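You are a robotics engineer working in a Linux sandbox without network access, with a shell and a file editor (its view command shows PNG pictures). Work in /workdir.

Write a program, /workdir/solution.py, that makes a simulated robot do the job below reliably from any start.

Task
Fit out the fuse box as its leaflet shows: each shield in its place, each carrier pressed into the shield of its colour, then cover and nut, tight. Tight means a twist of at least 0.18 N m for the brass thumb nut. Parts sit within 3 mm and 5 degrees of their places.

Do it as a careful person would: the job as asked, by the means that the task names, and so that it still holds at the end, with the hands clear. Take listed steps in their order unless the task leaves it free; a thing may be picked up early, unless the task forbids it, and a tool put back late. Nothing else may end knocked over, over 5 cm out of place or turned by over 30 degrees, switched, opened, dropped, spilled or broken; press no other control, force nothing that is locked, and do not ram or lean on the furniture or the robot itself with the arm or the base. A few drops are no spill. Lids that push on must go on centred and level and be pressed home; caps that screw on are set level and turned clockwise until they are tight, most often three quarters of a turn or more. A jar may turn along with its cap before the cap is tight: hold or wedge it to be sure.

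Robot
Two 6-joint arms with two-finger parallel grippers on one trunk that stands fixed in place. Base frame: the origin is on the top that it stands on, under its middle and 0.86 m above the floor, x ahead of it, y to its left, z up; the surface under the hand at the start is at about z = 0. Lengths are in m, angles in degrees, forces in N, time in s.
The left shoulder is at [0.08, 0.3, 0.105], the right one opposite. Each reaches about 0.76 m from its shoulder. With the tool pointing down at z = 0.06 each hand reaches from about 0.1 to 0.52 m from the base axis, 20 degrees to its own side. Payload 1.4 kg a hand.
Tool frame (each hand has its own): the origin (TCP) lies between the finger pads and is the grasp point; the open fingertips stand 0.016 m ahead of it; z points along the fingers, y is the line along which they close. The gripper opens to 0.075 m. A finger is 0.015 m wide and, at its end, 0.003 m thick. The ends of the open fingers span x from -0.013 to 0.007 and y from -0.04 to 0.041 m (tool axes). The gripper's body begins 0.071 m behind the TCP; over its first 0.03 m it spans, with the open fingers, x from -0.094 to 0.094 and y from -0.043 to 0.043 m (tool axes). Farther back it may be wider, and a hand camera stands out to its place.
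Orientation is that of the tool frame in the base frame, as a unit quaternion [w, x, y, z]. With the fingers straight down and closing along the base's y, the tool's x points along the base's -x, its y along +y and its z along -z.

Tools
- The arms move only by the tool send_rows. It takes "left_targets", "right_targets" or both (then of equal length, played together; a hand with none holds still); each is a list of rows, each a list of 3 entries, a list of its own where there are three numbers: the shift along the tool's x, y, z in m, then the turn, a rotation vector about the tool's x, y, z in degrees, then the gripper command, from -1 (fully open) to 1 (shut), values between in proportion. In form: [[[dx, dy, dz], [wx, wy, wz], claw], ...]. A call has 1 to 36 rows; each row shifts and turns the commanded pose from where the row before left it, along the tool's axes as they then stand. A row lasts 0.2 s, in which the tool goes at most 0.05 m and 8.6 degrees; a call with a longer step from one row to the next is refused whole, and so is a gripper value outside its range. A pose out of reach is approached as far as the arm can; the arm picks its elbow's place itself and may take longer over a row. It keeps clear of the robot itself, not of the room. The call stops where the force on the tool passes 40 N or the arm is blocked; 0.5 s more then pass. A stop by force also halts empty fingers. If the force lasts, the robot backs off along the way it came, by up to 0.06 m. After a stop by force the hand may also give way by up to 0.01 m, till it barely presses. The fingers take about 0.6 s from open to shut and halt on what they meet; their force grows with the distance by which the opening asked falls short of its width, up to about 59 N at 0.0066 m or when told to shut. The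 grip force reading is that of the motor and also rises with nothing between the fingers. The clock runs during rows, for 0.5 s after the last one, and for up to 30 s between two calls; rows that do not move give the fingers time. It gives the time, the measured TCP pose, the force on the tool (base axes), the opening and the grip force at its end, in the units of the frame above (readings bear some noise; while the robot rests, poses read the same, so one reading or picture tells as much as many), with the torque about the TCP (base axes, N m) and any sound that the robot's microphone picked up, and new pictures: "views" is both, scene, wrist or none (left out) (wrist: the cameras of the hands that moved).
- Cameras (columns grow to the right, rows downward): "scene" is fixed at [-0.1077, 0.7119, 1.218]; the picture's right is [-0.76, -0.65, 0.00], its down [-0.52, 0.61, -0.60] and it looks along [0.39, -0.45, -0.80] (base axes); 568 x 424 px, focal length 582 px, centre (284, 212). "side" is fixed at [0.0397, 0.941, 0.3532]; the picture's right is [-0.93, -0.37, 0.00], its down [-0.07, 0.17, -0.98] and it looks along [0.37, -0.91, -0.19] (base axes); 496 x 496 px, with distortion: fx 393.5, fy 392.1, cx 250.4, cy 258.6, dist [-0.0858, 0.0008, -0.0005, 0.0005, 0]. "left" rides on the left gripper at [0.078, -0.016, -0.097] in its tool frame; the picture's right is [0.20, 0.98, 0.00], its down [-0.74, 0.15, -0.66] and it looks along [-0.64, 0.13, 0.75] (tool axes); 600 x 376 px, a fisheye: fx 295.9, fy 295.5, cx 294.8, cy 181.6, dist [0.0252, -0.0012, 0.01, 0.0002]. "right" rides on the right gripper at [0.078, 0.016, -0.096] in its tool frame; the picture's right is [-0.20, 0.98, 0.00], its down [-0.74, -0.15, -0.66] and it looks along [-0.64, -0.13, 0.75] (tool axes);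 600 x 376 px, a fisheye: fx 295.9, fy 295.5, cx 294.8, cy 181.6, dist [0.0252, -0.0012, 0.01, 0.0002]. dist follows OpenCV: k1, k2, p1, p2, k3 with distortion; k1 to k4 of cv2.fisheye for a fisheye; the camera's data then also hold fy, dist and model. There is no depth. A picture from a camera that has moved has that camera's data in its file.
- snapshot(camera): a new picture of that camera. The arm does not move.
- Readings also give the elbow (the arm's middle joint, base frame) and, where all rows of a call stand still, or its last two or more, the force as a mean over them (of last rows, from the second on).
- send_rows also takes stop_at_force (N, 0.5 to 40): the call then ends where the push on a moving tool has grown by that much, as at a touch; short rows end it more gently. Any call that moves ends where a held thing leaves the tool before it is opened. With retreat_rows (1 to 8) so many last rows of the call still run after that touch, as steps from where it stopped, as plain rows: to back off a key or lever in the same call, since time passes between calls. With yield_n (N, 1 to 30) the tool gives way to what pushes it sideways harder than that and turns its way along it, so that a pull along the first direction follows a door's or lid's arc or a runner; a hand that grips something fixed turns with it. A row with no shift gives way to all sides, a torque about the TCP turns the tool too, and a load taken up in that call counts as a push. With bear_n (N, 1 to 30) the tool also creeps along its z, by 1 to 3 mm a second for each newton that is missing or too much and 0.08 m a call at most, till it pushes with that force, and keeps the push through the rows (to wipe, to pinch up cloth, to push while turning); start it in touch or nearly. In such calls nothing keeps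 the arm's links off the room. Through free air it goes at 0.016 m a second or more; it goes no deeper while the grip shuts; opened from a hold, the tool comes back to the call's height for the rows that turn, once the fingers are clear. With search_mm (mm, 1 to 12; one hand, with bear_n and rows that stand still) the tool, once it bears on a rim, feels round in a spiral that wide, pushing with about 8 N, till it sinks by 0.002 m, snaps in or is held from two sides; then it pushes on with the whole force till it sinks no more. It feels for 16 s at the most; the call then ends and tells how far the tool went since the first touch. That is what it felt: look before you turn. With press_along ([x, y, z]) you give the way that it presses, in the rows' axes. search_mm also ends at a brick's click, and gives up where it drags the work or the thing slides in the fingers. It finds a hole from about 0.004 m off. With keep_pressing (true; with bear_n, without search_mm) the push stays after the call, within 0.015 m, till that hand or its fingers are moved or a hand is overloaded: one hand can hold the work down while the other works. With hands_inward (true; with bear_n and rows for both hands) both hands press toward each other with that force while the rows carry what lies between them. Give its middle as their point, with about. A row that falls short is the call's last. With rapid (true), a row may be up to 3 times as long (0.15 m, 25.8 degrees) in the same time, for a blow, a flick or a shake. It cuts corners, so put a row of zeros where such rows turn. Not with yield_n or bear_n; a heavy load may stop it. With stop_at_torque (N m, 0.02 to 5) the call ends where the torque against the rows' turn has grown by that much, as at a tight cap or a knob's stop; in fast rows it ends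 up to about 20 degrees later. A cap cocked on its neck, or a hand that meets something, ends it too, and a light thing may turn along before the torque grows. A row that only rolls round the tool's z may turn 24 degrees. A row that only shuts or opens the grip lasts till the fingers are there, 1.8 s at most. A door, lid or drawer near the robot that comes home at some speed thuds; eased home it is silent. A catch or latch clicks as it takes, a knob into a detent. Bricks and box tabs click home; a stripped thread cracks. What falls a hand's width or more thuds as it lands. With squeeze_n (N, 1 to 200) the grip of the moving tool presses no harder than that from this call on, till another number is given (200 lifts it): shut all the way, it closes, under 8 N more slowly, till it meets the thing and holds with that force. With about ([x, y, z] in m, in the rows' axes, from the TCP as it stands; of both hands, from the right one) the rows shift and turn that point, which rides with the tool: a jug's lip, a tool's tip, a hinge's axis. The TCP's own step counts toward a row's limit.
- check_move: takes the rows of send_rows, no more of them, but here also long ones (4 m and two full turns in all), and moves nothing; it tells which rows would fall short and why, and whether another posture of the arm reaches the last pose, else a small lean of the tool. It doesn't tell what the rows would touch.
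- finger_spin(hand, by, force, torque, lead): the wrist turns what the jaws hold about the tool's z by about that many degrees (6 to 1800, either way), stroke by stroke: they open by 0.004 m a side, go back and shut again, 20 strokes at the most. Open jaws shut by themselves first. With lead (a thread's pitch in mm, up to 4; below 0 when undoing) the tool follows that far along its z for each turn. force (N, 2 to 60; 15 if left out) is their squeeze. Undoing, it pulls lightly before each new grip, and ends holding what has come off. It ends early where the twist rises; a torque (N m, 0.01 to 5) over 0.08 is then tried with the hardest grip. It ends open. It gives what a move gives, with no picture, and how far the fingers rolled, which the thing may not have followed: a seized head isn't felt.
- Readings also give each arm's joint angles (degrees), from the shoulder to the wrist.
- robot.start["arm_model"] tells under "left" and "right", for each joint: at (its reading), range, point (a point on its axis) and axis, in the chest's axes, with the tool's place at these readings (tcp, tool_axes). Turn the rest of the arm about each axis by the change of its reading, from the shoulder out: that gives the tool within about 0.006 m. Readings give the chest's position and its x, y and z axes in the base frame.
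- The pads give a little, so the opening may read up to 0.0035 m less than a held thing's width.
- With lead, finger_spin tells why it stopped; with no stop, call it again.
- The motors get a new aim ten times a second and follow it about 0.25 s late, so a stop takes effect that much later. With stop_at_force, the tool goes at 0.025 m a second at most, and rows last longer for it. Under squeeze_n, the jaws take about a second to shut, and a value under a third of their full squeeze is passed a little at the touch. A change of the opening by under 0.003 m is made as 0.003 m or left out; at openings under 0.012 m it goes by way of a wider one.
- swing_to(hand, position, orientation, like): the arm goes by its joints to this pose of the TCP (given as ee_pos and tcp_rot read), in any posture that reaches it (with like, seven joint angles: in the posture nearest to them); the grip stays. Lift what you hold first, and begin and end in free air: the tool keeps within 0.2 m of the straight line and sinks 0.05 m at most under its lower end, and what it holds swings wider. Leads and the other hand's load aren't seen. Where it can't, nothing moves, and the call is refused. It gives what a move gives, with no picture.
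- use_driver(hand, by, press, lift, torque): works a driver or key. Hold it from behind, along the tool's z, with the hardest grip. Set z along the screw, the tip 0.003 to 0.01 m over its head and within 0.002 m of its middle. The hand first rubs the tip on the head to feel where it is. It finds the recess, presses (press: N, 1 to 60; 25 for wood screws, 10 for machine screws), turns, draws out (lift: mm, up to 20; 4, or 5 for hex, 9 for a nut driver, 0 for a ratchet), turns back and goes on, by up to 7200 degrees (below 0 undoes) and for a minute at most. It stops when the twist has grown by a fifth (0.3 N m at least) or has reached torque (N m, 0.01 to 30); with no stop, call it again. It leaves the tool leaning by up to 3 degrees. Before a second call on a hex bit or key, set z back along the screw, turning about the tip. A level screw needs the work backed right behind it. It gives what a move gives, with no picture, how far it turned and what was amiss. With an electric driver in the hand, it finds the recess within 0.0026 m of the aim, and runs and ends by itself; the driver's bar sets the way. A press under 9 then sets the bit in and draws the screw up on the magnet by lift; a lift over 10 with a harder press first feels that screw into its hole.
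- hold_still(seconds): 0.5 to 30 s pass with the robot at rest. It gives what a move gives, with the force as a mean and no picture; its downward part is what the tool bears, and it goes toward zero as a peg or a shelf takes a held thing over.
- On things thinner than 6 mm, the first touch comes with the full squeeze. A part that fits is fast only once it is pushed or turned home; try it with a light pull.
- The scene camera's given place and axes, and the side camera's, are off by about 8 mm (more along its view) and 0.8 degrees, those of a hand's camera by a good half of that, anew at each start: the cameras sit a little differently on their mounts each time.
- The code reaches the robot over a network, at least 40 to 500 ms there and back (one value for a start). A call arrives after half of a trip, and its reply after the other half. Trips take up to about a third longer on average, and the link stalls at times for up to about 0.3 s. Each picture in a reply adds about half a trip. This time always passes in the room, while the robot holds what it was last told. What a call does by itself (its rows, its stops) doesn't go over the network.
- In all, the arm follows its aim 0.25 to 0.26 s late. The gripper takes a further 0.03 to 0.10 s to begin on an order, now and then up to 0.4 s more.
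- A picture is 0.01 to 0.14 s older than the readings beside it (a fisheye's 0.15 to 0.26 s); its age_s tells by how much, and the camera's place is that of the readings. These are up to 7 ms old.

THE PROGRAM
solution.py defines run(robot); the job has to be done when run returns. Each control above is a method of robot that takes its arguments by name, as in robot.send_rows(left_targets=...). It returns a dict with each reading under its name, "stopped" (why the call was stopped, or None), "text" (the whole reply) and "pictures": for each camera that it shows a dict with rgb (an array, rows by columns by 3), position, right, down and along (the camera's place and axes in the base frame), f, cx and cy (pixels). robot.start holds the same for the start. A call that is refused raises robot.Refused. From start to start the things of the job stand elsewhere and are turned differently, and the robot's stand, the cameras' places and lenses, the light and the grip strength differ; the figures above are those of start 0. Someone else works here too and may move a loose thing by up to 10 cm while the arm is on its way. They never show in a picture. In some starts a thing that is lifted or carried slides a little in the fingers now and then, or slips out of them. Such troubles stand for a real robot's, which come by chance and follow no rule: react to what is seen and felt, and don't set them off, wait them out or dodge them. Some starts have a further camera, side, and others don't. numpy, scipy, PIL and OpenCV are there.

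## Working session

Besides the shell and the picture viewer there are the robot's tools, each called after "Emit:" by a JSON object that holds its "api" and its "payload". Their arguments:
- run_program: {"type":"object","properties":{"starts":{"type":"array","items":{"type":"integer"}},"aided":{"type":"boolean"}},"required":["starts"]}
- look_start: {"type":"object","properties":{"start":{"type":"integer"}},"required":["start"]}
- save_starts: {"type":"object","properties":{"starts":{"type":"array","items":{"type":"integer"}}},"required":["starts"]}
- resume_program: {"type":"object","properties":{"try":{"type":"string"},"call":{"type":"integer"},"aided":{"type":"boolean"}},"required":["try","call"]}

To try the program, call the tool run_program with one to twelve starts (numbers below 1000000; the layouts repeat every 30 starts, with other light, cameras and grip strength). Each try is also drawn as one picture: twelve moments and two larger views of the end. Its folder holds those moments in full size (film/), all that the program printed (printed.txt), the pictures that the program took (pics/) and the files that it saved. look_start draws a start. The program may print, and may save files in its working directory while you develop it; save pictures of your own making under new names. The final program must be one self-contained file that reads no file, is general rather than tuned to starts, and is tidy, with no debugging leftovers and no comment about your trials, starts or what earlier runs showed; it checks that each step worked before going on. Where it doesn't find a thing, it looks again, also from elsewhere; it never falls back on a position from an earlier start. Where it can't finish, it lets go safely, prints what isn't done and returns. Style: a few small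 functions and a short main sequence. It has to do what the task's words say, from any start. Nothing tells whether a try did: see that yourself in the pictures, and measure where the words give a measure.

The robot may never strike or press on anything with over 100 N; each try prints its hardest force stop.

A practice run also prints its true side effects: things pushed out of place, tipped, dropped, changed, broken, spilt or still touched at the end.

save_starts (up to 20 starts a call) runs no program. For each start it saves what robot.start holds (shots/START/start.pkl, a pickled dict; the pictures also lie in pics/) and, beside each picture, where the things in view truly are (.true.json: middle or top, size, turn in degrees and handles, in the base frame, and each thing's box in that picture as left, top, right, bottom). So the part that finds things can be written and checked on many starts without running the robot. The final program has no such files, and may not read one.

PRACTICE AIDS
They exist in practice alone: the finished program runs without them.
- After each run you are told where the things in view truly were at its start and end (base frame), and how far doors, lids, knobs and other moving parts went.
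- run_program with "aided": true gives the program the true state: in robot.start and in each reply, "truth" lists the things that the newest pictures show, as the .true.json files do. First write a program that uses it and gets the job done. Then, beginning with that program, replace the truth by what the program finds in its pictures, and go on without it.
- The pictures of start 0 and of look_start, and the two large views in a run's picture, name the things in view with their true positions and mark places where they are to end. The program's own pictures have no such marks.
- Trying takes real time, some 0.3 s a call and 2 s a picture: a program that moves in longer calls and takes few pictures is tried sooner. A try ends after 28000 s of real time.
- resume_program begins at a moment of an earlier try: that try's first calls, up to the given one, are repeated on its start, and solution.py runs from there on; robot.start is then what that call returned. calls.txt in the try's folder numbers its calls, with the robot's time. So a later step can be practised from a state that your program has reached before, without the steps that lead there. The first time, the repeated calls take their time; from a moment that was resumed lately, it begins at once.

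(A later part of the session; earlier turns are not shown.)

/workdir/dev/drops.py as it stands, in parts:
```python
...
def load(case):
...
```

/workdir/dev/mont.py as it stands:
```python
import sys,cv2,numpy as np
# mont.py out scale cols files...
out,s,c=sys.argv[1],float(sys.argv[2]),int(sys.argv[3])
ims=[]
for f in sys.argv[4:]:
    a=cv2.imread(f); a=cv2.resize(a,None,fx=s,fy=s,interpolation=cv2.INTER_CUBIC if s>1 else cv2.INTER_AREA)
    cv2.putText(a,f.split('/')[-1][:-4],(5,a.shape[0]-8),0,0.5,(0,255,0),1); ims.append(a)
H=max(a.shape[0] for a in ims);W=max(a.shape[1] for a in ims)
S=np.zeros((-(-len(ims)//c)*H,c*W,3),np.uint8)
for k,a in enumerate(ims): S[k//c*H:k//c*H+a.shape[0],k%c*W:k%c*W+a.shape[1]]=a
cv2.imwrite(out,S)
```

```bash
cd /workdir; sed -n '517,610p' runs/037_start1003/notes.txt | cut -c1-200; cd runs/037_start1003; ls v5[6-9]*.jpg v6[0-3]*.jpg
```

```text
[546] state cover after call 546
[546] take nut right tilt 15 [ 156.7 -214.7    4. ]
[549]     nut 0.68 38 [ 2.3  1.9  0.  -0.   0.   0. ]
[550]       gap [-1.  -0.6  0.1]
[551]       gap [-0.7 -0.2 -0.3]
[552]     nut 0.69 38 [ 0.  -0.   0.3  0.   0.   0. ]
[553]       gap [-0.7  0.3  0.1]
[554]       gap [-1.  -0.3  0.6]
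[555]       gap [-0.6 -0.  -1.5]
[556]    width 24.2
[560]     held nut 0.60  [ 0.5 -0.   1.2  0.   0.4  0. ]
[561]       gap [-0.2 -0.2 -0.3]
[562]       gap [-0.6  0.1 -0.1]
[563]       gap [-1.   0.3  0.2]
[564]       gap [-0.2 -0.6 -0.3]
[568] take nut left tilt 0 [196.4 -64.5   5.7]
[571]     nut 1.01 38 [-2.   6.1  0.1 -0.  -0.  -0. ]
[572]       gap [ 0.3 -0.1  0.8]
[573]       gap [-0.2 -0.4  0.2]
[574]     nut 0.65 38 [0.6 0.5 0.1 0.  0.  0. ]
[575]       gap [-0.1 -0.3 -0.8]
[576]       gap [ 0.4 -0.9 -0.4]
[577]       gap [ 0.9 -0.7 -0. ]
[578]    width 24.2
[581] STOPPED left stopped in row 5 (left hand): the held thing left the tool; the commanded pose is now the measured o 0.0 [ 0.1  0.5 -0.9]
[581] AMISS the nut is no longer in the left hand
[583] find nut [array([165.5, -79.1,   3.9])]
[583] take nut left tilt 0 [165.5 -79.1   3.9]
[585]     nut 0.42 38 [-4.6  1.8 -0.6 -0.   0.  -0. ]
[586]       gap [ 0.7 -1.1  0.9]
[587]       gap [ 0.1  0.  -0.9]
[588]     nut 0.40 38 [ 0.4 -1.6  0.1 -0.  -0.  -0. ]
[589]       gap [ 0.   0.5 -0.6]
[590]       gap [ 0.4 -0.8 -1.4]
[591]       gap [ 0.7 -0.  -0.8]
[592]    width 26.3
[596]     held nut 0.47  [ 1.2 -0.1  0.   0.   0.2  0. ]
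[596]     base 0.91 132 [-0.8 -0.4 -0.5  0.3 -0.  -0.1]
[596]    rel [ 1.  -2.4 25.5  0.   0.7  0.2] TRUE [  2.5  -3.3  28.5  40.  156. ]
[597]       gap [ 0.6 -1.  -0.7]
[598]       gap [ 0.6  0.  -0.6]
[599]     held nut 0.52 SLID [ 7.4 -0.1  0.7  0.  -5.8  0. ]
[599]     base 0.79 130 [ 1.1  0.2  0.   0.3  0.1 -0.2]
[599]    rel [ 6.3 -0.5 16.6 -0.5 -5.8  0.1] TRUE [  0.4  -1.4  19.5  39.  155. ]
[600]       gap [-1.1  2.4  0.4]
[601]       gap [0.1 0.4 0.7]
[602]       gap [ 0.6 -0.1  1.6]
[603]       gap [0.1 0.8 0.2]
[604]       gap [ 0.1  0.5 -0.9]
[606]    down [ 0.3 -1.2  2.7 -0.1  0.2  0.1] [ 0.8  0.1 -0.4] []
[608]    pull [  0.1  -1.    3.8  -0.4  -0.2 -39.5] [ 0.   1.3 -1.4]
[610]       gap [ 1.8 -1.1  1.7]
[611]       gap [-0.4  0.3  0.3]
[612]       gap [-0.4 -0.2  0.6]
[614]    down [-0.7  1.1  4.5  0.2  0.4 -0.2] [0.  0.3 0.3] []
[616]    pull [  0.5  -0.2   4.7  -0.1  -0.  -39.6] [-0.7  0.6 -1.5]
[618]       gap [ 0.2 -0.   0.7]
[619]       gap [-0.3 -0.8  0.3]
[620]       gap [ 0.   0.1 -0.7]
[622]    down [ 1.5  0.9  6.9  0.2  0.1 -0. ] [-0.2 -0.9  0.6] []
[624]    pull [  1.   -0.6   4.1  -0.4  -0.2 -39.8] [ 0.3  0.2 -0.9]
[626]       gap [-0.8 -1.6  0.1]
[627]       gap [ 0.2 -0.4 -0.5]
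[628]       gap [-0.5 -0.2 -1.4]
[630]    down [-2.9  0.8  8.1  0.2  0.5  0.1] [ 0.   0.2 -1.1] []
[632]    pull [ -0.2  -0.4   4.6  -0.1  -0.2 -39.6] [ 0.5 -0.3 -1.2]
[633] AMISS the thread has not taken the nut
[637]     held nut 0.55  [ 0.3 -0.1 -0.3  0.   0.1 -0. ]
[638]       gap [ 0.2 -0.7 -0.4]
[639]       gap [ 0.6 -0.5  0.1]
[640]       gap [ 0.   0.3 -1.1]
[641]       gap [ 0.3 -0.  -0.4]
[645] take nut left tilt 0 [165.1 -74.2   4.6]
[647]     nut 0.41 38 [-6.5 -0.7 -0.5  0.  -0.   0. ]
[648]       gap [0.1 0.  0.9]
[649]       gap [ 0.3  0.6 -1.1]
[650]     nut 0.37 38 [ 0.6  0.6 -0.1 -0.   0.   0. ]
[651]       gap [-0.3  1.5 -1.7]
[652]       gap [ 0.5 -0.4 -0.7]
[653]       gap [ 1.2  0.3 -0.3]
[654]    width 26.2
[658]     held nut 0.55  [ 0.3 -0.1 -0.   0.  -0.1  0. ]
[658]     base 0.85 131 [-0.7  0.2  0.1 -0.2 -0.2  0.2]
[658]    rel [ 1.  -0.8 25.1  0.3  0.1  0. ] TRUE [  2.4  -1.3  27.5  39.  152. ]
[659]       gap [ 0.9  0.6 -1. ]
[660]       gap [ 0.5 -0.2 -0.2]
[661]     held nut 0.57 SLID [ 6.2 -0.2  0.6  0.   0.1 -0. ]
[661]     base 0.79 130 [ 0.   0.  -0.1 -0.   0.   0. ]
[661]    rel [ 5.9 -0.6 16.3  0.1  0.3  0. ] TRUE [  0.4  -1.4  17.5  38.  152. ]
[662]       gap [-0.  -0.   0.7]
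[663]       gap [-0.3  0.2 -0.8]
[664]       gap [-0.3 -0.4  0.2]
[665]       gap [-0.2 -0.4 -0.2]
[666]       gap [ 0.6 -0.3  0.2]
v560.jpg
v571.jpg
v574.jpg
v585.jpg
v588.jpg
v596.jpg
v599.jpg
v637.jpg
```

```bash
cd /workdir/runs/037_start1003; python /workdir/dev/mont.py /tmp/m.png 0.7 2 v574.jpg v585.jpg v588.jpg v599.jpg; python - <<'E'
import pickle,numpy as np
np.set_printoptions(precision=1,suppress=True,linewidth=200)
L=pickle.load(open('log.pkl','rb'))
last=None
for i in range(576,910):
    n,k,r=L[i]
    t=[(list(np.round(1000*np.array(t['centre']))),t['tilt']) for t in r.get('truth',[]) if 'nut' in t['name']]
    if t and (last is None or abs(t[0][1]-last[0][1])>5 or np.hypot(*np.subtract(t[0][0],last[0][0])[:2])>20): print(i,n,t);last=t
E
```

```text
576 send_rows [([np.float64(211.0), np.float64(-60.0), np.float64(11.0)], 0)]
581 send_rows [([np.float64(176.0), np.float64(-77.0), np.float64(15.0)], 158)]
595 send_rows [([np.float64(221.0), np.float64(190.0), np.float64(123.0)], 156)]
636 send_rows [([np.float64(175.0), np.float64(-73.0), np.float64(44.0)], 155)]
657 send_rows [([np.float64(223.0), np.float64(190.0), np.float64(122.0)], 152)]
698 send_rows [([np.float64(174.0), np.float64(-65.0), np.float64(46.0)], 152)]
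719 send_rows [([np.float64(224.0), np.float64(190.0), np.float64(121.0)], 153)]
760 send_rows [([np.float64(173.0), np.float64(-53.0), np.float64(49.0)], 153)]
781 send_rows [([np.float64(224.0), np.float64(193.0), np.float64(122.0)], 153)]
822 send_rows [([np.float64(175.0), np.float64(-55.0), np.float64(46.0)], 151)]
841 send_rows [([np.float64(165.0), np.float64(-54.0), np.float64(20.0)], 176)]
842 send_rows [([np.float64(169.0), np.float64(-56.0), np.float64(17.0)], 141)]
```

View /tmp/m.png

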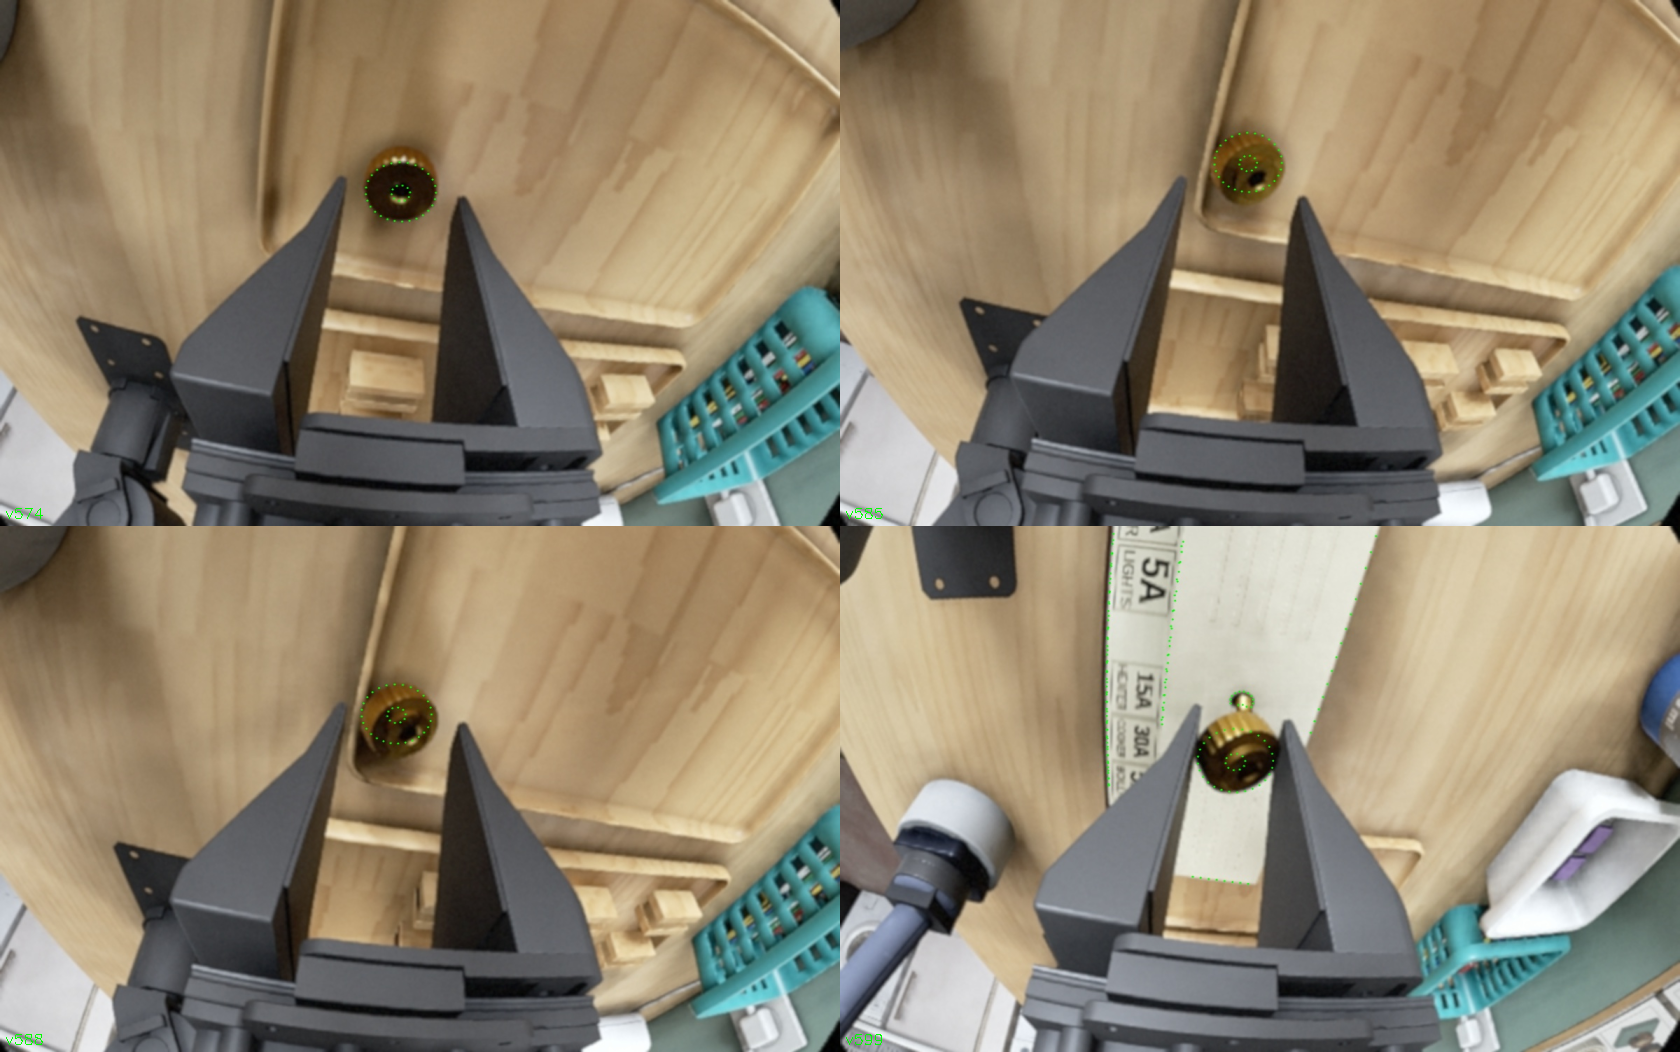

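```bash
cd /workdir/runs/036_start1000/pics; ls *.png | tail -62 | tr '\n' ' '; python /workdir/dev/mont.py /tmp/m.png 1 3 $(ls *.png | tail -6); cd ../../036_start1003/pics; echo; ls *.png | tail -60 | tr '\n' ' '
```

```text
311_right.png 314_right.png 324_right.png 326_right.png 328_right.png 331_right.png 333_right.png 336_right.png 338_right.png 340_right.png 343_right.png 345_right.png 348_right.png 357_right.png 367_right.png 370_left.png 373_left.png 375_left.png 377_left.png 379_left.png 382_left.png 384_left.png 386_left.png 389_left.png 398_left.png 409_right.png 411_right.png 413_right.png 416_right.png 418_right.png 420_right.png 422_right.png 424_right.png 428_left.png 431_left.png 439_left.png 450_right.png 453_right.png 455_right.png 457_right.png 459_right.png 461_right.png 463_right.png 466_right.png 469_left.png 472_left.png 480_left.png 492_right.png 494_right.png 496_right.png 498_right.png 500_right.png 502_right.png 505_right.png 507_right.png 510_left.png 513_left.png 521_left.png 533_right.png 535_right.png 537_right.png 539_right.png 
451_left.png 455_left.png 463_left.png 466_left.png 477_right.png 480_right.png 488_right.png 491_right.png 498_right.png 501_right.png 512_left.png 514_left.png 516_left.png 518_left.png 520_left.png 523_left.png 525_left.png 527_left.png 529_left.png 531_left.png 533_left.png 536_left.png 545_left.png 548_left.png 550_left.png 552_left.png 554_left.png 556_left.png 558_left.png 561_left.png 564_right.png 569_left.png 572_left.png 574_left.png 576_left.png 578_left.png 580_left.png 583_left.png 585_left.png 588_right.png 593_left.png 595_left.png 597_left.png 599_left.png 601_left.png 604_left.png 606_left.png 609_right.png 614_left.png 617_left.png 619_left.png 621_left.png 623_left.png 625_left.png 628_left.png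 630_left.png 633_right.png 638_left.png 641_left.png 645_left.png 
```

View /tmp/m.png

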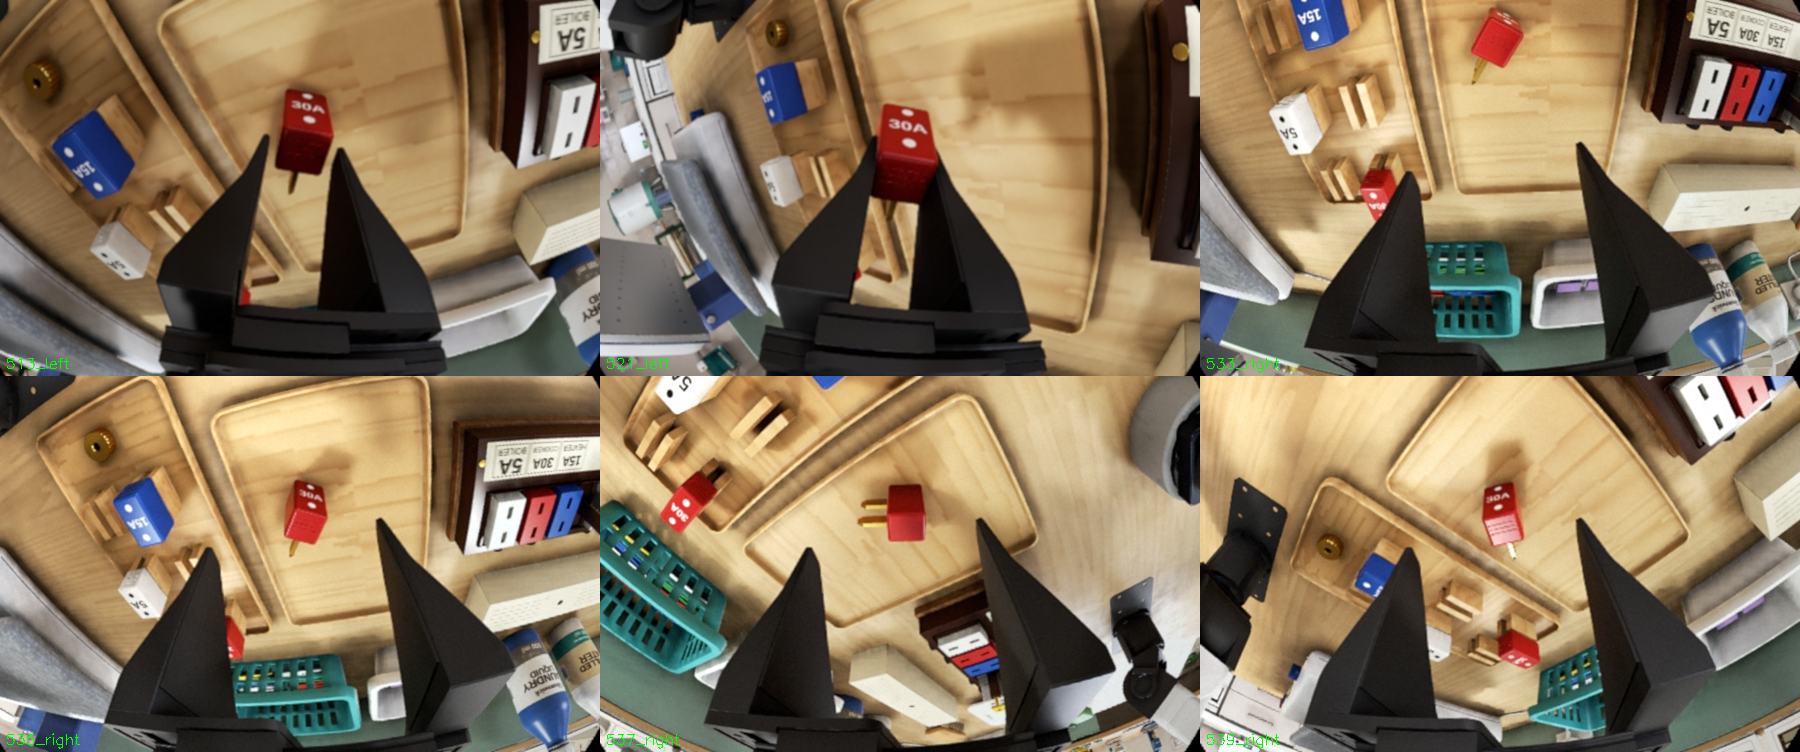

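```bash
cd /workdir/runs/036_start1000/pics; python /workdir/dev/mont.py /tmp/m.png 0.6 5 314_right.png 324_right.png 326_right.png 333_right.png 345_right.png 348_right.png 357_right.png 367_right.png 370_left.png 373_left.png 386_left.png 389_left.png 398_left.png 409_right.png 413_right.png 428_left.png 431_left.png 439_left.png 450_right.png 455_right.png 469_left.png 472_left.png 480_left.png 492_right.png 498_right.png; cd /workdir/dev; python - <<'E'
import json,glob,numpy as np
np.set_printoptions(precision=2,suppress=True)
for f in sorted(glob.glob('/workdir/runs/036_start1000/pics/[345]*.json'))[4:]:
    n=f.split('/')[-1]
    if n[:3] in('345','348','357','386','389','398','428','431','439','469','472','480','510','513','521'):
        j=json.load(open(f));print(n,np.array(j['position'])*1000,np.array(j['right']),np.array(j['along']))
E
```

```text
345_right.json [ 227.5 -133.8  144.6] [0.27 0.96 0.06] [ 0.8  -0.19 -0.57]
348_right.json [ 228.3 -134.6  131.4] [0.26 0.96 0.07] [ 0.81 -0.18 -0.56]
357_right.json [ 309.4 -164.4   99.3] [-0.62 -0.57 -0.54] [-0.49  0.82 -0.3 ]
386_left.json [173.5  -6.7 169.9] [ 0.29  0.95 -0.06] [ 0.64 -0.24 -0.73]
389_left.json [175.8  -7.7 161.2] [ 0.27  0.96 -0.07] [ 0.64 -0.23 -0.73]
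398_left.json [208.5  42.9 156.7] [ 0.21  0.73 -0.66] [ 0.37 -0.68 -0.64]
428_left.json [159.5 -37.2 171.3] [ 0.35  0.94 -0.04] [ 0.62 -0.26 -0.74]
431_left.json [158.3 -36.4 162.8] [ 0.35  0.93 -0.07] [ 0.62 -0.28 -0.73]
439_left.json [208.6  43.2 157.6] [ 0.21  0.72 -0.66] [ 0.36 -0.69 -0.63]
469_left.json [160.  -39.1 172.7] [ 0.3   0.95 -0.05] [ 0.63 -0.24 -0.74]
472_left.json [157.4 -37.3 161. ] [ 0.31  0.95 -0.06] [ 0.63 -0.25 -0.74]
480_left.json [209.4  44.3 157.9] [ 0.21  0.72 -0.67] [ 0.36 -0.69 -0.63]
510_left.json [160.7 -37.8 172.8] [ 0.31  0.95 -0.04] [ 0.63 -0.24 -0.74]
513_left.json [159.3 -36.3 162.4] [ 0.32  0.95 -0.07] [ 0.62 -0.26 -0.74]
521_left.json [207.9  43.1 157.3] [ 0.21  0.72 -0.66] [ 0.36 -0.69 -0.63]
```

View /tmp/m.png

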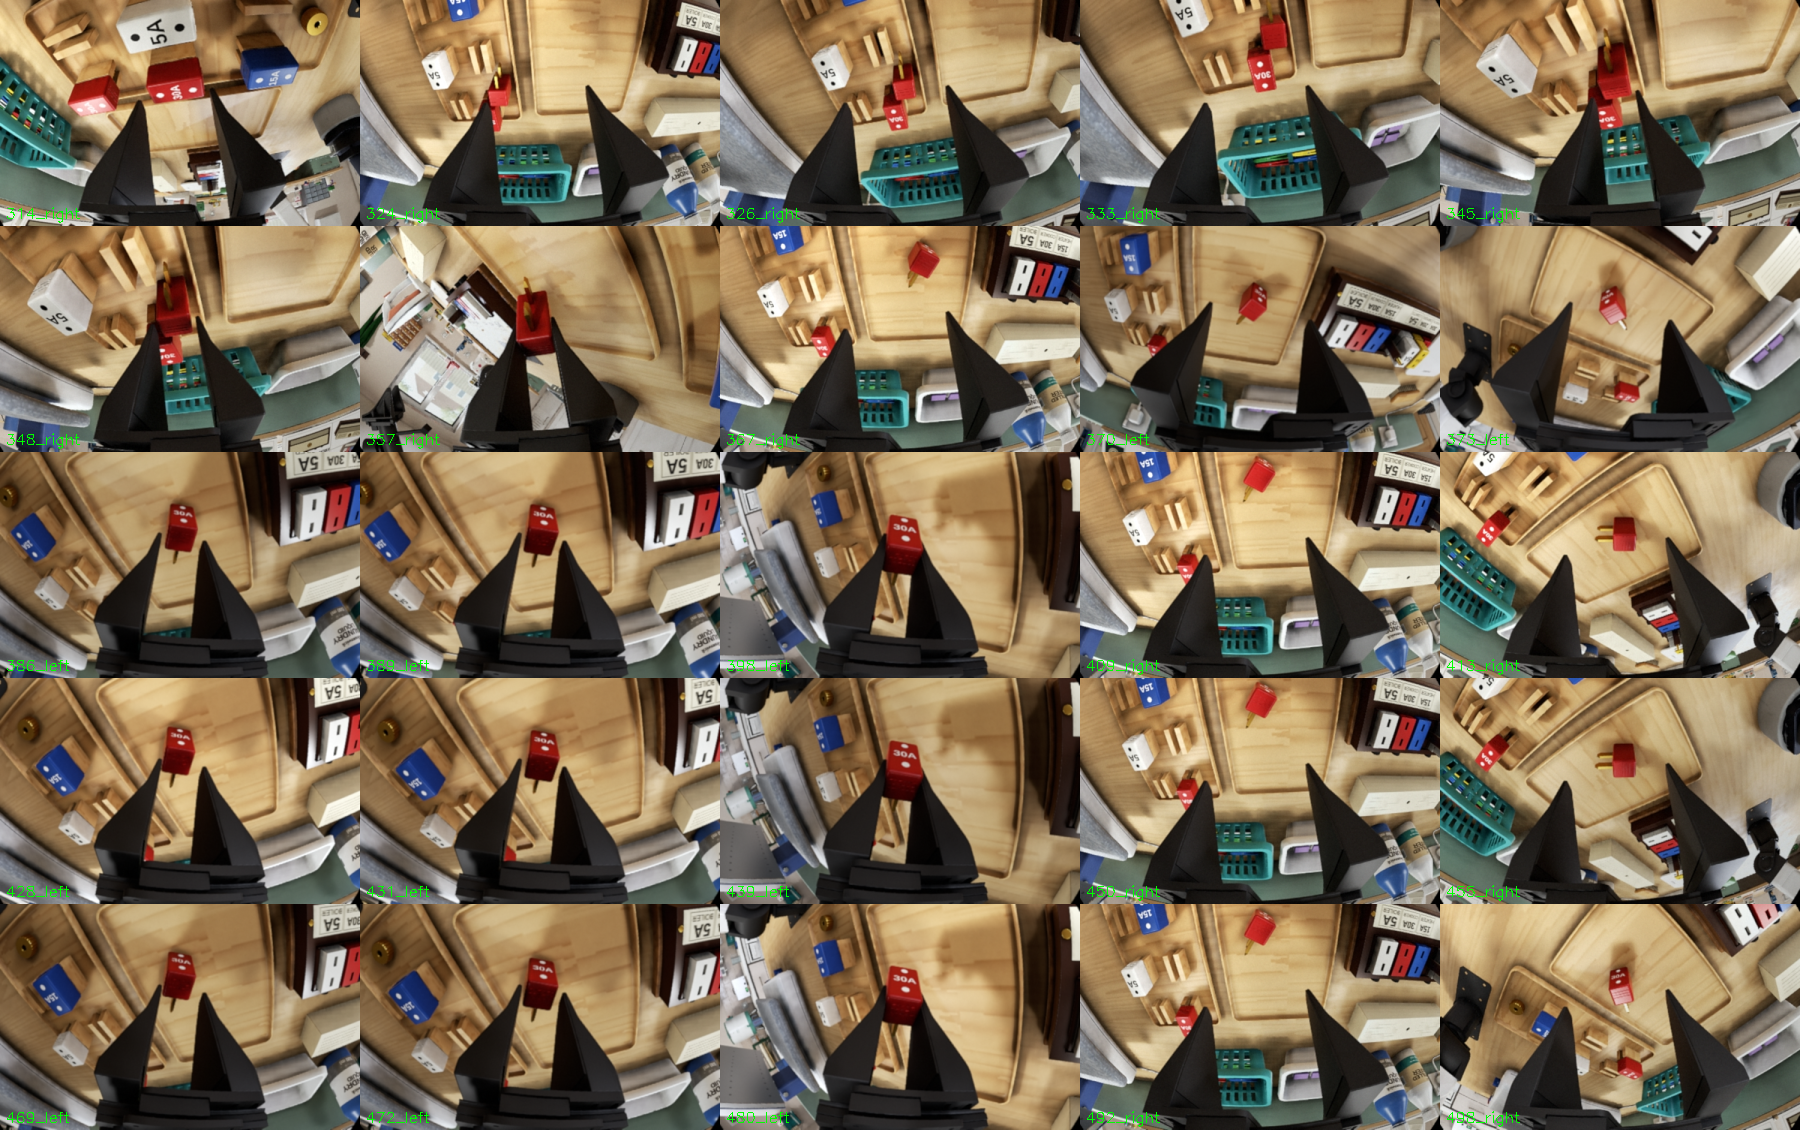

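```bash
cd /workdir/runs/036_start1003/pics; ls *.png | tr '\n' ' ' | sed 's/.png//g;s/_left/L/g;s/_right/R/g'; echo; python /workdir/dev/mont.py /tmp/m.png 0.75 4 451_left.png 455_left.png 463_left.png 466_left.png 477_right.png 480_right.png 488_right.png 491_right.png 498_right.png 501_right.png 512_left.png 514_left.png 520_left.png 533_left.png 536_left.png 545_left.png 548_left.png 561_left.png 569_left.png 593_left.png
```

```text
000L 000R 000_scene 000_side 002L 005L 007L 010L 012L 015L 017L 020R 023R 025R 028R 030R 033R 036R 038R 041R 045L 049L 059L 062L 072L 074L 078L 087L 091L 100L 102L 106L 116L 119L 121L 124L 127L 130L 139L 142L 151L 153L 156L 165L 169L 177L 180L 183L 192L 195L 203L 206L 209L 217L 221L 229L 233R 236R 244R 248R 257L 261L 269L 272L 283R 286R 295R 298R 309L 312L 320L 323L 331L 334L 341L 344L 355R 358R 367R 370R 380L 383L 392L 395L 406R 409R 417R 420R 427R 431R 438R 441R 451L 455L 463L 466L 477R 480R 488R 491R 498R 501R 512L 514L 516L 518L 520L 523L 525L 527L 529L 531L 533L 536L 545L 548L 550L 552L 554L 556L 558L 561L 564R 569L 572L 574L 576L 578L 580L 583L 585L 588R 593L 595L 597L 599L 601L 604L 606L 609R 614L 617L 619L 621L 623L 625L 628L 630L 633R 638L 641L 645L 
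```

View /tmp/m.png

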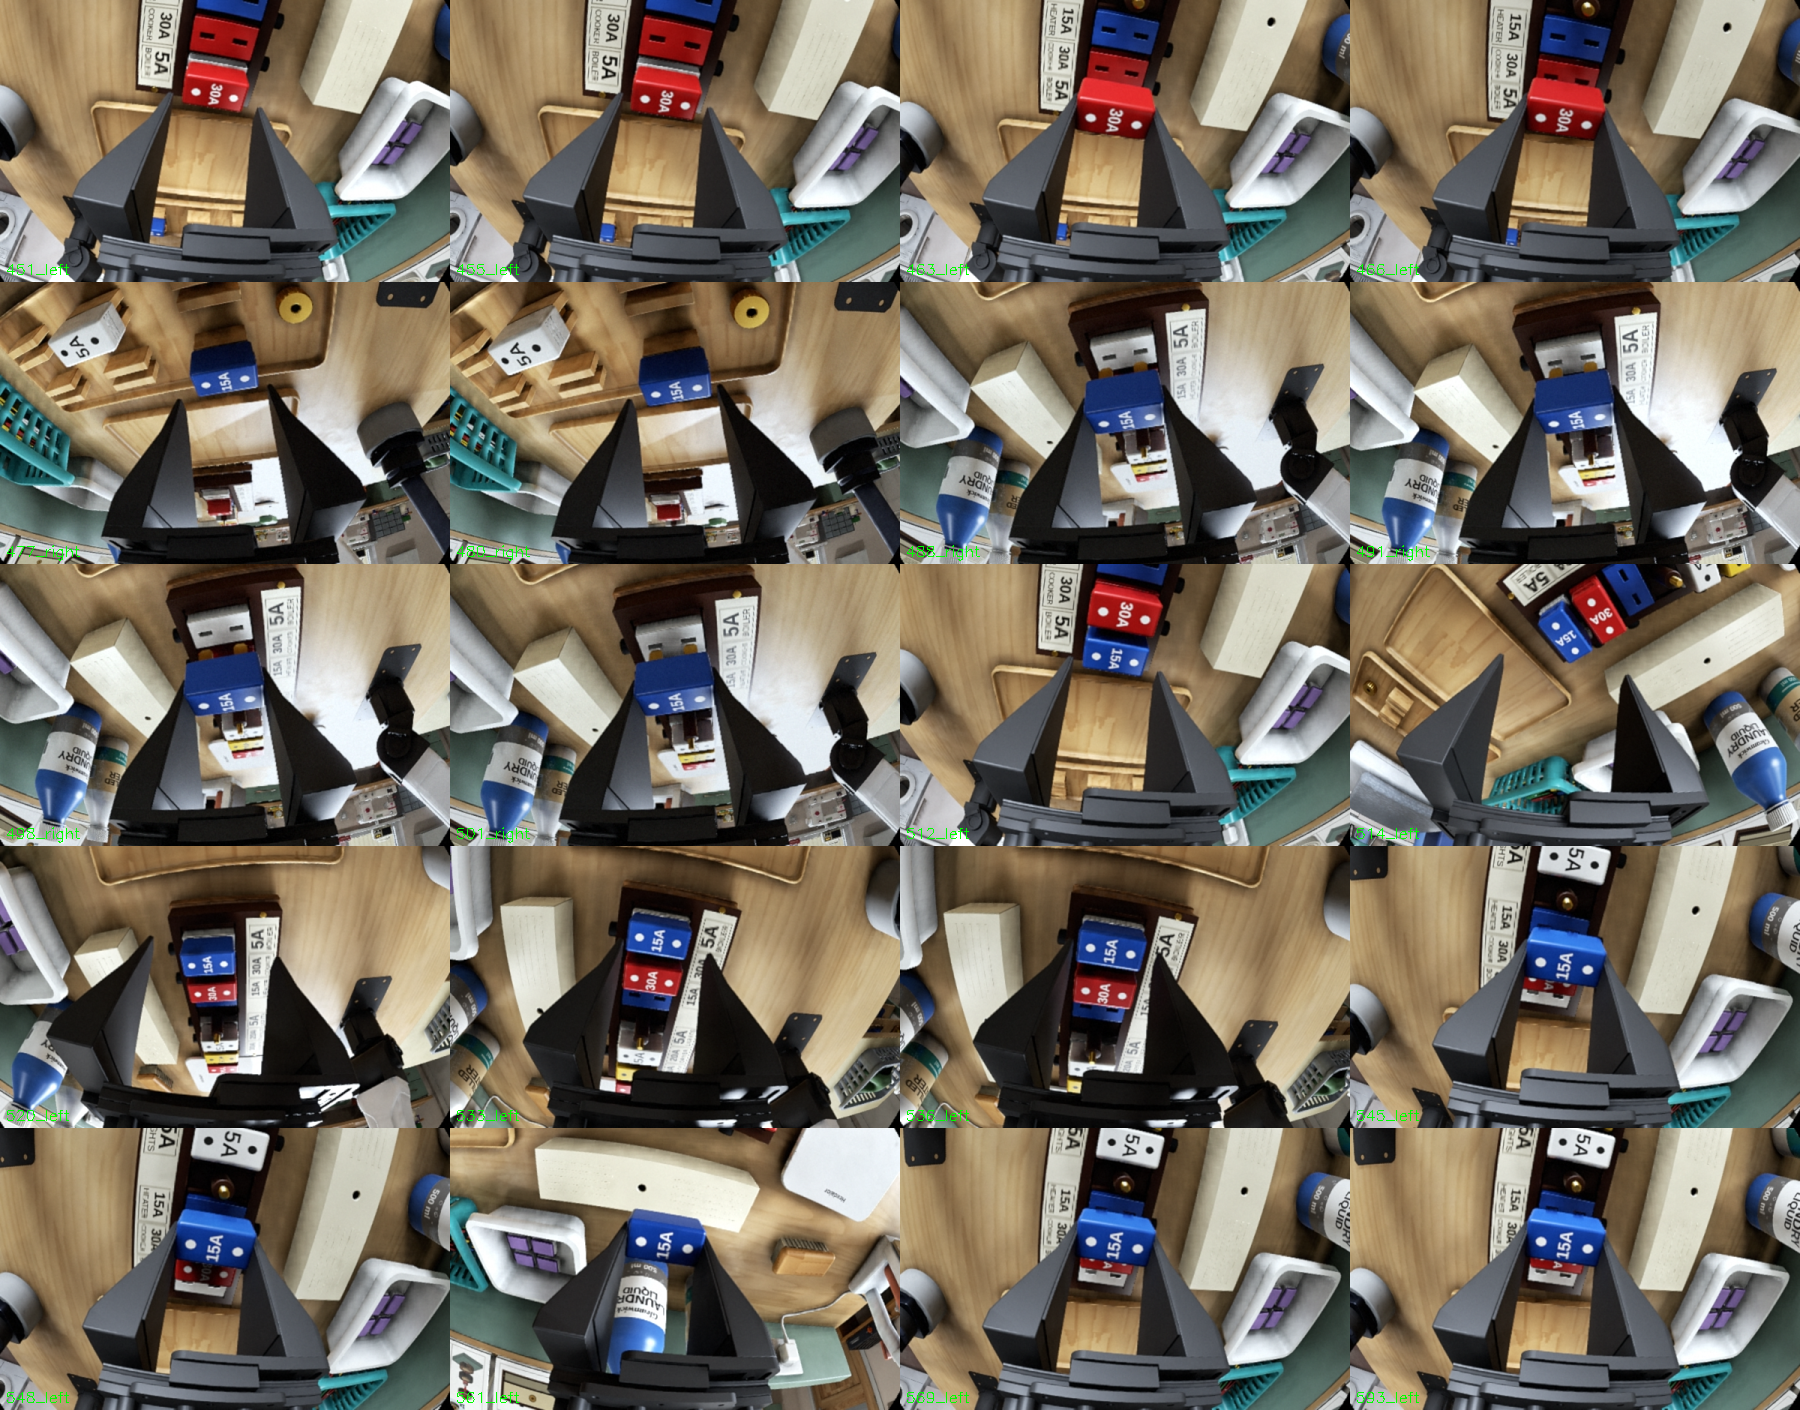

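```bash
cd /workdir
ls runs | sed 's/_.*//' | uniq -c | tail -14 | tr '\n' ' '; echo; grep -h "not where it should be" -B1 runs/0{29,33,34,35,37}_*/notes.txt | grep -v "^--" | grep -v AMISS | cut -c1-110 | wc -l; for d in runs/0{29,33,34,35,37}_*; do grep -B1 -A3 "not where it should be" $d/notes.txt | grep -v "^--\|AMISS\|held\|gap\|take\|move" | cut -c1-150 | sed "s|^|${d:5:3}/${d:14} |" | head -12; done | head -120
```

```text
     12 024      12 025       1 026      12 027       1 028      12 029      10 030       5 031       8 032       8 033      12 034      12 035      12 036       3 037 
32
029/192 [97]     white shield 0.10 78 [-3.6  5.6 -0.2 -0.  -0.  -0.6]
029/192 [99] find white shield left []
029/192 [102] find white shield right []
029/192 [105] find white shield left []
029/196 [534]     nut 0.21 38 [-0.8  6.2  0.3 -0.   0.   0. ]
029/196 [536] find nut right [array([ 196.8, -244.8,   -0.5])]
029/196 [538]     nut 0.60 38 [3.6 0.4 0.6 0.  0.  0. ]
029/199 [35]     red shield 0.39 72 [-0.4 -0.3  3.   0.1 -0.  -0.7]
029/199 [38] find red shield right [array([ 192.8, -113.4,    5.3])]
029/199 [41]     red shield 0.39 73 [-0.3 -0.1  2.5  0.  -0.  -0.9]
029/199 [44] find red shield right [array([ 192.7, -113.1,    5.4])]
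029/199 [47]     red shield 0.44 72 [ 0.  -1.2  2.4  0.  -0.  -0.9]
029/201 [35]     red shield 0.36 73 [-1.   0.4  1.8  0.  -0.1 -0.9]
029/201 [38] find red shield right [array([198.6, -58.4,   5.3])]
029/201 [41]     red shield 0.39 78 [-0.8  0.4  0.8 -0.1 -0.1 -0.6]
029/201 [44] find red shield right [array([198.7, -58.6,   5.3])]
029/201 [47]     red shield 0.42 73 [-0.9  0.5  1.1 -0.  -0.1 -0.5]
029/202 [352]     red carrier 0.36 60 [-0.5  0.3  0.7 -0.   0.6  2.7]
029/202 [354] find red carrier left [array([255.2,  55.1,  27.8])]
029/202 [356]     red carrier 0.46 60 [-0.3 -0.1  2.3  0.  -0.1  0.8]
029/202 [546]     nut 0.19 38 [ 1.6  5.1  0.1 -0.   0.  -0. ]
029/202 [548] find nut right [array([ 207.1, -275.2,   -0.7])]
029/202 [550]     nut 0.44 38 [ 3.1  0.1  1.2  0.   0.1 -0. ]
029/202 [680]     nut 0.18 38 [-0.   0.  -0.5 -0.  -0.  -0. ]
029/202 [682] find base left []
029/202 [684] find base left []
029/202 [686] find base left []
033/221 [283]     white shield 0.04 78 [ 1.   6.9 -0.1  0.   0.  -0.5]
033/221 [286] find white shield ['0.66 [ 316.  -116.9   10.2]', '0.60 [261.7  56.3  40. ]', '0.66 [271.3 144.   46.6]']
033/221 [292] inspect white shield [ 316.  -116.9   10.2] -> 0.70 [ 316.4 -116.5   10. ] slant 1 TRUE [ 326. -121.   10.] tilt 0
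033/222 [562]     red carrier 0.07 31 [-0.8 -5.4 -0.7  0.3 -0.  -1.1]
033/222 [564] find red carrier ['0.33 [ 370.  -176.6   18.3]', '0.67 [316.2 -53.2  16.7]', '0.45 [266.9 124.6  56. ]']
033/222 [570] inspect red carrier [316.2 -53.2  16.7] -> 0.47 [325.  -59.7  16.3] slant 91 TRUE [334. -63.  16.] tilt 90
033/223 [238]     white shield 0.05 78 [-2.4  5.8 -0.1 -0.  -0.  -0.5]
033/223 [241] find white shield ['0.66 [ 294.3 -282.2    4.1]', '0.35 [513.5  -0.    8. ]', '0.57 [461.3 140.2  16.7]']
033/223 [247] inspect white shield [ 294.3 -282.2    4.1] -> 0.31 [ 310.3 -243.2   11.4] slant 90 TRUE [256. -46.  10.] tilt 0
033/223 [254] inspect white shield [461.3 140.2  16.7] -> 0.03 [461.6 163.6  22.5] slant 65 TRUE [226. 221.  42.] tilt 0
033/224 [626]     red carrier 0.38 60 [ 0.4  0.3 -1.7  0.6  1.1  0.9]
033/224 [628] find red carrier ['0.51 [253.7  49.6  60.7]', '0.49 [253.5  49.7  61.1]', '0.50 [254.5  82.1  56.8]']
033/224 [634] inspect red carrier [253.7  49.6  60.7] -> 0.43 [253.5  48.9  50.4] slant 1 TRUE [250.  52.  51.] tilt 0
034/229 [59]     yellow shield 0.05 68 [-6.1 -8.1 -0.5  0.  -0.  -1.2]
034/229 [62] find yellow shield ['0.33 [ 212.8 -103.2    2.8]']
034/229 [64] find yellow shield []
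034/229 [66] find yellow shield ['0.59 [ 209.8 -115.5    9. ]']
034/230 [131]     red shield 0.06 78 [-3.1  4.2 -0.4 -0.  -0.  -1.6]
034/230 [134] find red shield ['0.46 [ 348.7 -170.    14.9]']
034/230 [140] inspect red shield [ 348.7 -170.    14.9] -> 0.22 [ 337.1 -163.8   17.6] slant 89 TRUE [210.   7.  10.] tilt 0
034/230 [142] find red shield ['0.31 [ 433.  -160.6    7.5]', '0.34 [ 454.3 -158.6    4.8]', '0.68 [208.2   5.   13.5]']
034/230 [634]     nut 0.24 38 [-0.9 -1.8 -0.   0.   0.  -0. ]
034/230 [636] find base [array([233.8, 164.2,  36.5])]
034/230 [643]     nut 0.90 35 [-2.4  1.   0.  -0.  -0.1 -0. ]
034/230 [662]     nut 0.20 38 [-1.3  0.3 -0.   0.  -0.   0. ]
034/230 [664] find base []
034/230 [666] find base []
034/230 [668] find base []
034/230 [738]     nut 0.16 38 [-1.4 -1.8 -0.   0.  -0.  -0. ]
034/233 [660]     nut 0.23 38 [ 2.1 -1.9  0.   0.   0.   0. ]
034/233 [662] find base []
034/233 [664] find base []
034/233 [666] find base []
034/236 [347]     red carrier 0.36 60 [ 1.  -0.5 -2.4  0.5  1.   0.3]
034/236 [349] find red carrier ['0.52 [202.5  98.5  61.9]', '0.52 [202.5  98.5  61.8]', '0.49 [204.2 131.1  53.3]']
034/236 [355] inspect red carrier [202.5  98.5  61.9] -> 0.47 [202.2  97.9  51.2] slant 2 TRUE [205. 101.  51.] tilt 0
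034/236 [405]     blue carrier 0.40 56 [ 0.6  0.5 -2.4  0.2  0.9  0.9]
034/236 [407] find blue carrier ['0.50 [199.7  95.6  68. ]', '0.45 [209.5  91.5  51.6]', '0.42 [193.7 157.7  76.1]']
034/236 [413] inspect blue carrier [199.7  95.6  68. ] -> 0.47 [202.   96.7  51.4] slant 2 TRUE [206. 101.  51.] tilt 0
035/241 [111]     yellow shield 0.03 68 [-4.9 -7.3 -0.3  0.  -0.   1.3]
035/241 [113] find yellow shield []
035/241 [116] find yellow shield []
035/241 [118] find yellow shield []
035/243 [155]     white shield 0.03 67 [-2.3 -6.5 -0.2  0.  -0.   0.1]
035/243 [157] find white shield ['0.45 [ 223.2 -223.4   14.4]', '0.48 [ 320.2 -227.9   12.4]', '0.40 [506.  169.2  19.6]', '0.56 [423.4 171.4  22.4]']
035/243 [163] inspect white shield [423.4 171.4  22.4] -> 0.39 [444.3 192.9  11.7] slant 69 TRUE [251. 265.  42.] tilt 0
035/243 [170] inspect white shield [ 320.2 -227.9   12.4] -> 0.00 [ 320.4 -231.5   17.2] slant 37 TRUE [293.  47.  10.] tilt 0
037/1000 [222]     white shield 0.24 60 [ 4.3  2.7  0.4  0.3 -0.8  1.5]
037/1000 [224] find base []
037/1003 [301]     red carrier 0.39 59 [ 0.4  0.8 -2.8  0.4  1.1  0.5]
037/1003 [303] find red carrier ['0.42 [218.9 100.   63.4]', '0.51 [219.1  99.   62. ]', '0.54 [216.7 131.9  66.4]']
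037/1003 [309] inspect red carrier [216.7 131.9  66.4] -> 0.49 [218.4  97.5  48.5] slant 5 TRUE [221. 100.  51.] tilt 0
037/1003 [445]     blue carrier 0.39 56 [ 0.8 -0.9 -2.5  0.2  1.1  0.4]
037/1003 [447] find blue carrier ['0.47 [217.6  99.8  63.5]', '0.47 [219.7 163.   48.7]']
037/1003 [453] inspect blue carrier [217.6  99.8  63.5] -> 0.49 [217.9  96.9  48.8] slant 3 TRUE [220. 100.  51.] tilt 0
037/1011 [35]     red shield 0.39 73 [-1.3  1.   1.6  0.  -0.1 -0.8]
037/1011 [38] find red shield ['0.62 [199.2 -58.   10.7]', '0.71 [278.4 -57.2   0.8]']
037/1011 [44] inspect red shield [199.2 -58.   10.7] -> 0.63 [197.6 -57.5  12.9] slant 1 TRUE [208. -63.  10.] tilt 0
037/1011 [58]     base 0.38 232 [-1.1  0.8 -0.4 -0.2  0.1  0. ]
037/1011 [60] find base [array([244.7, 195.3,  36.3])]
037/1011 [64]     base 0.36 251 [-0.9  0.9 -0.9 -0.1  0.   0.1]
037/1011 [66] find base [array([244.6, 195.9,  36.4])]
037/1011 [70]     base 0.40 252 [-0.6  1.  -0.7 -0.2 -0.   0.1]
037/1011 [72] find base [array([244.6, 196.1,  36.4])]
037/1011 [76]     base 0.38 252 [-0.5  1.3 -0.8 -0.2  0.1  0.1]
037/1011 [78] find base [array([244.8, 195.7,  36.2])]
037/1011 [82]     base 0.36 241 [-0.9  0.6 -0.9 -0.1  0.1  0. ]
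```

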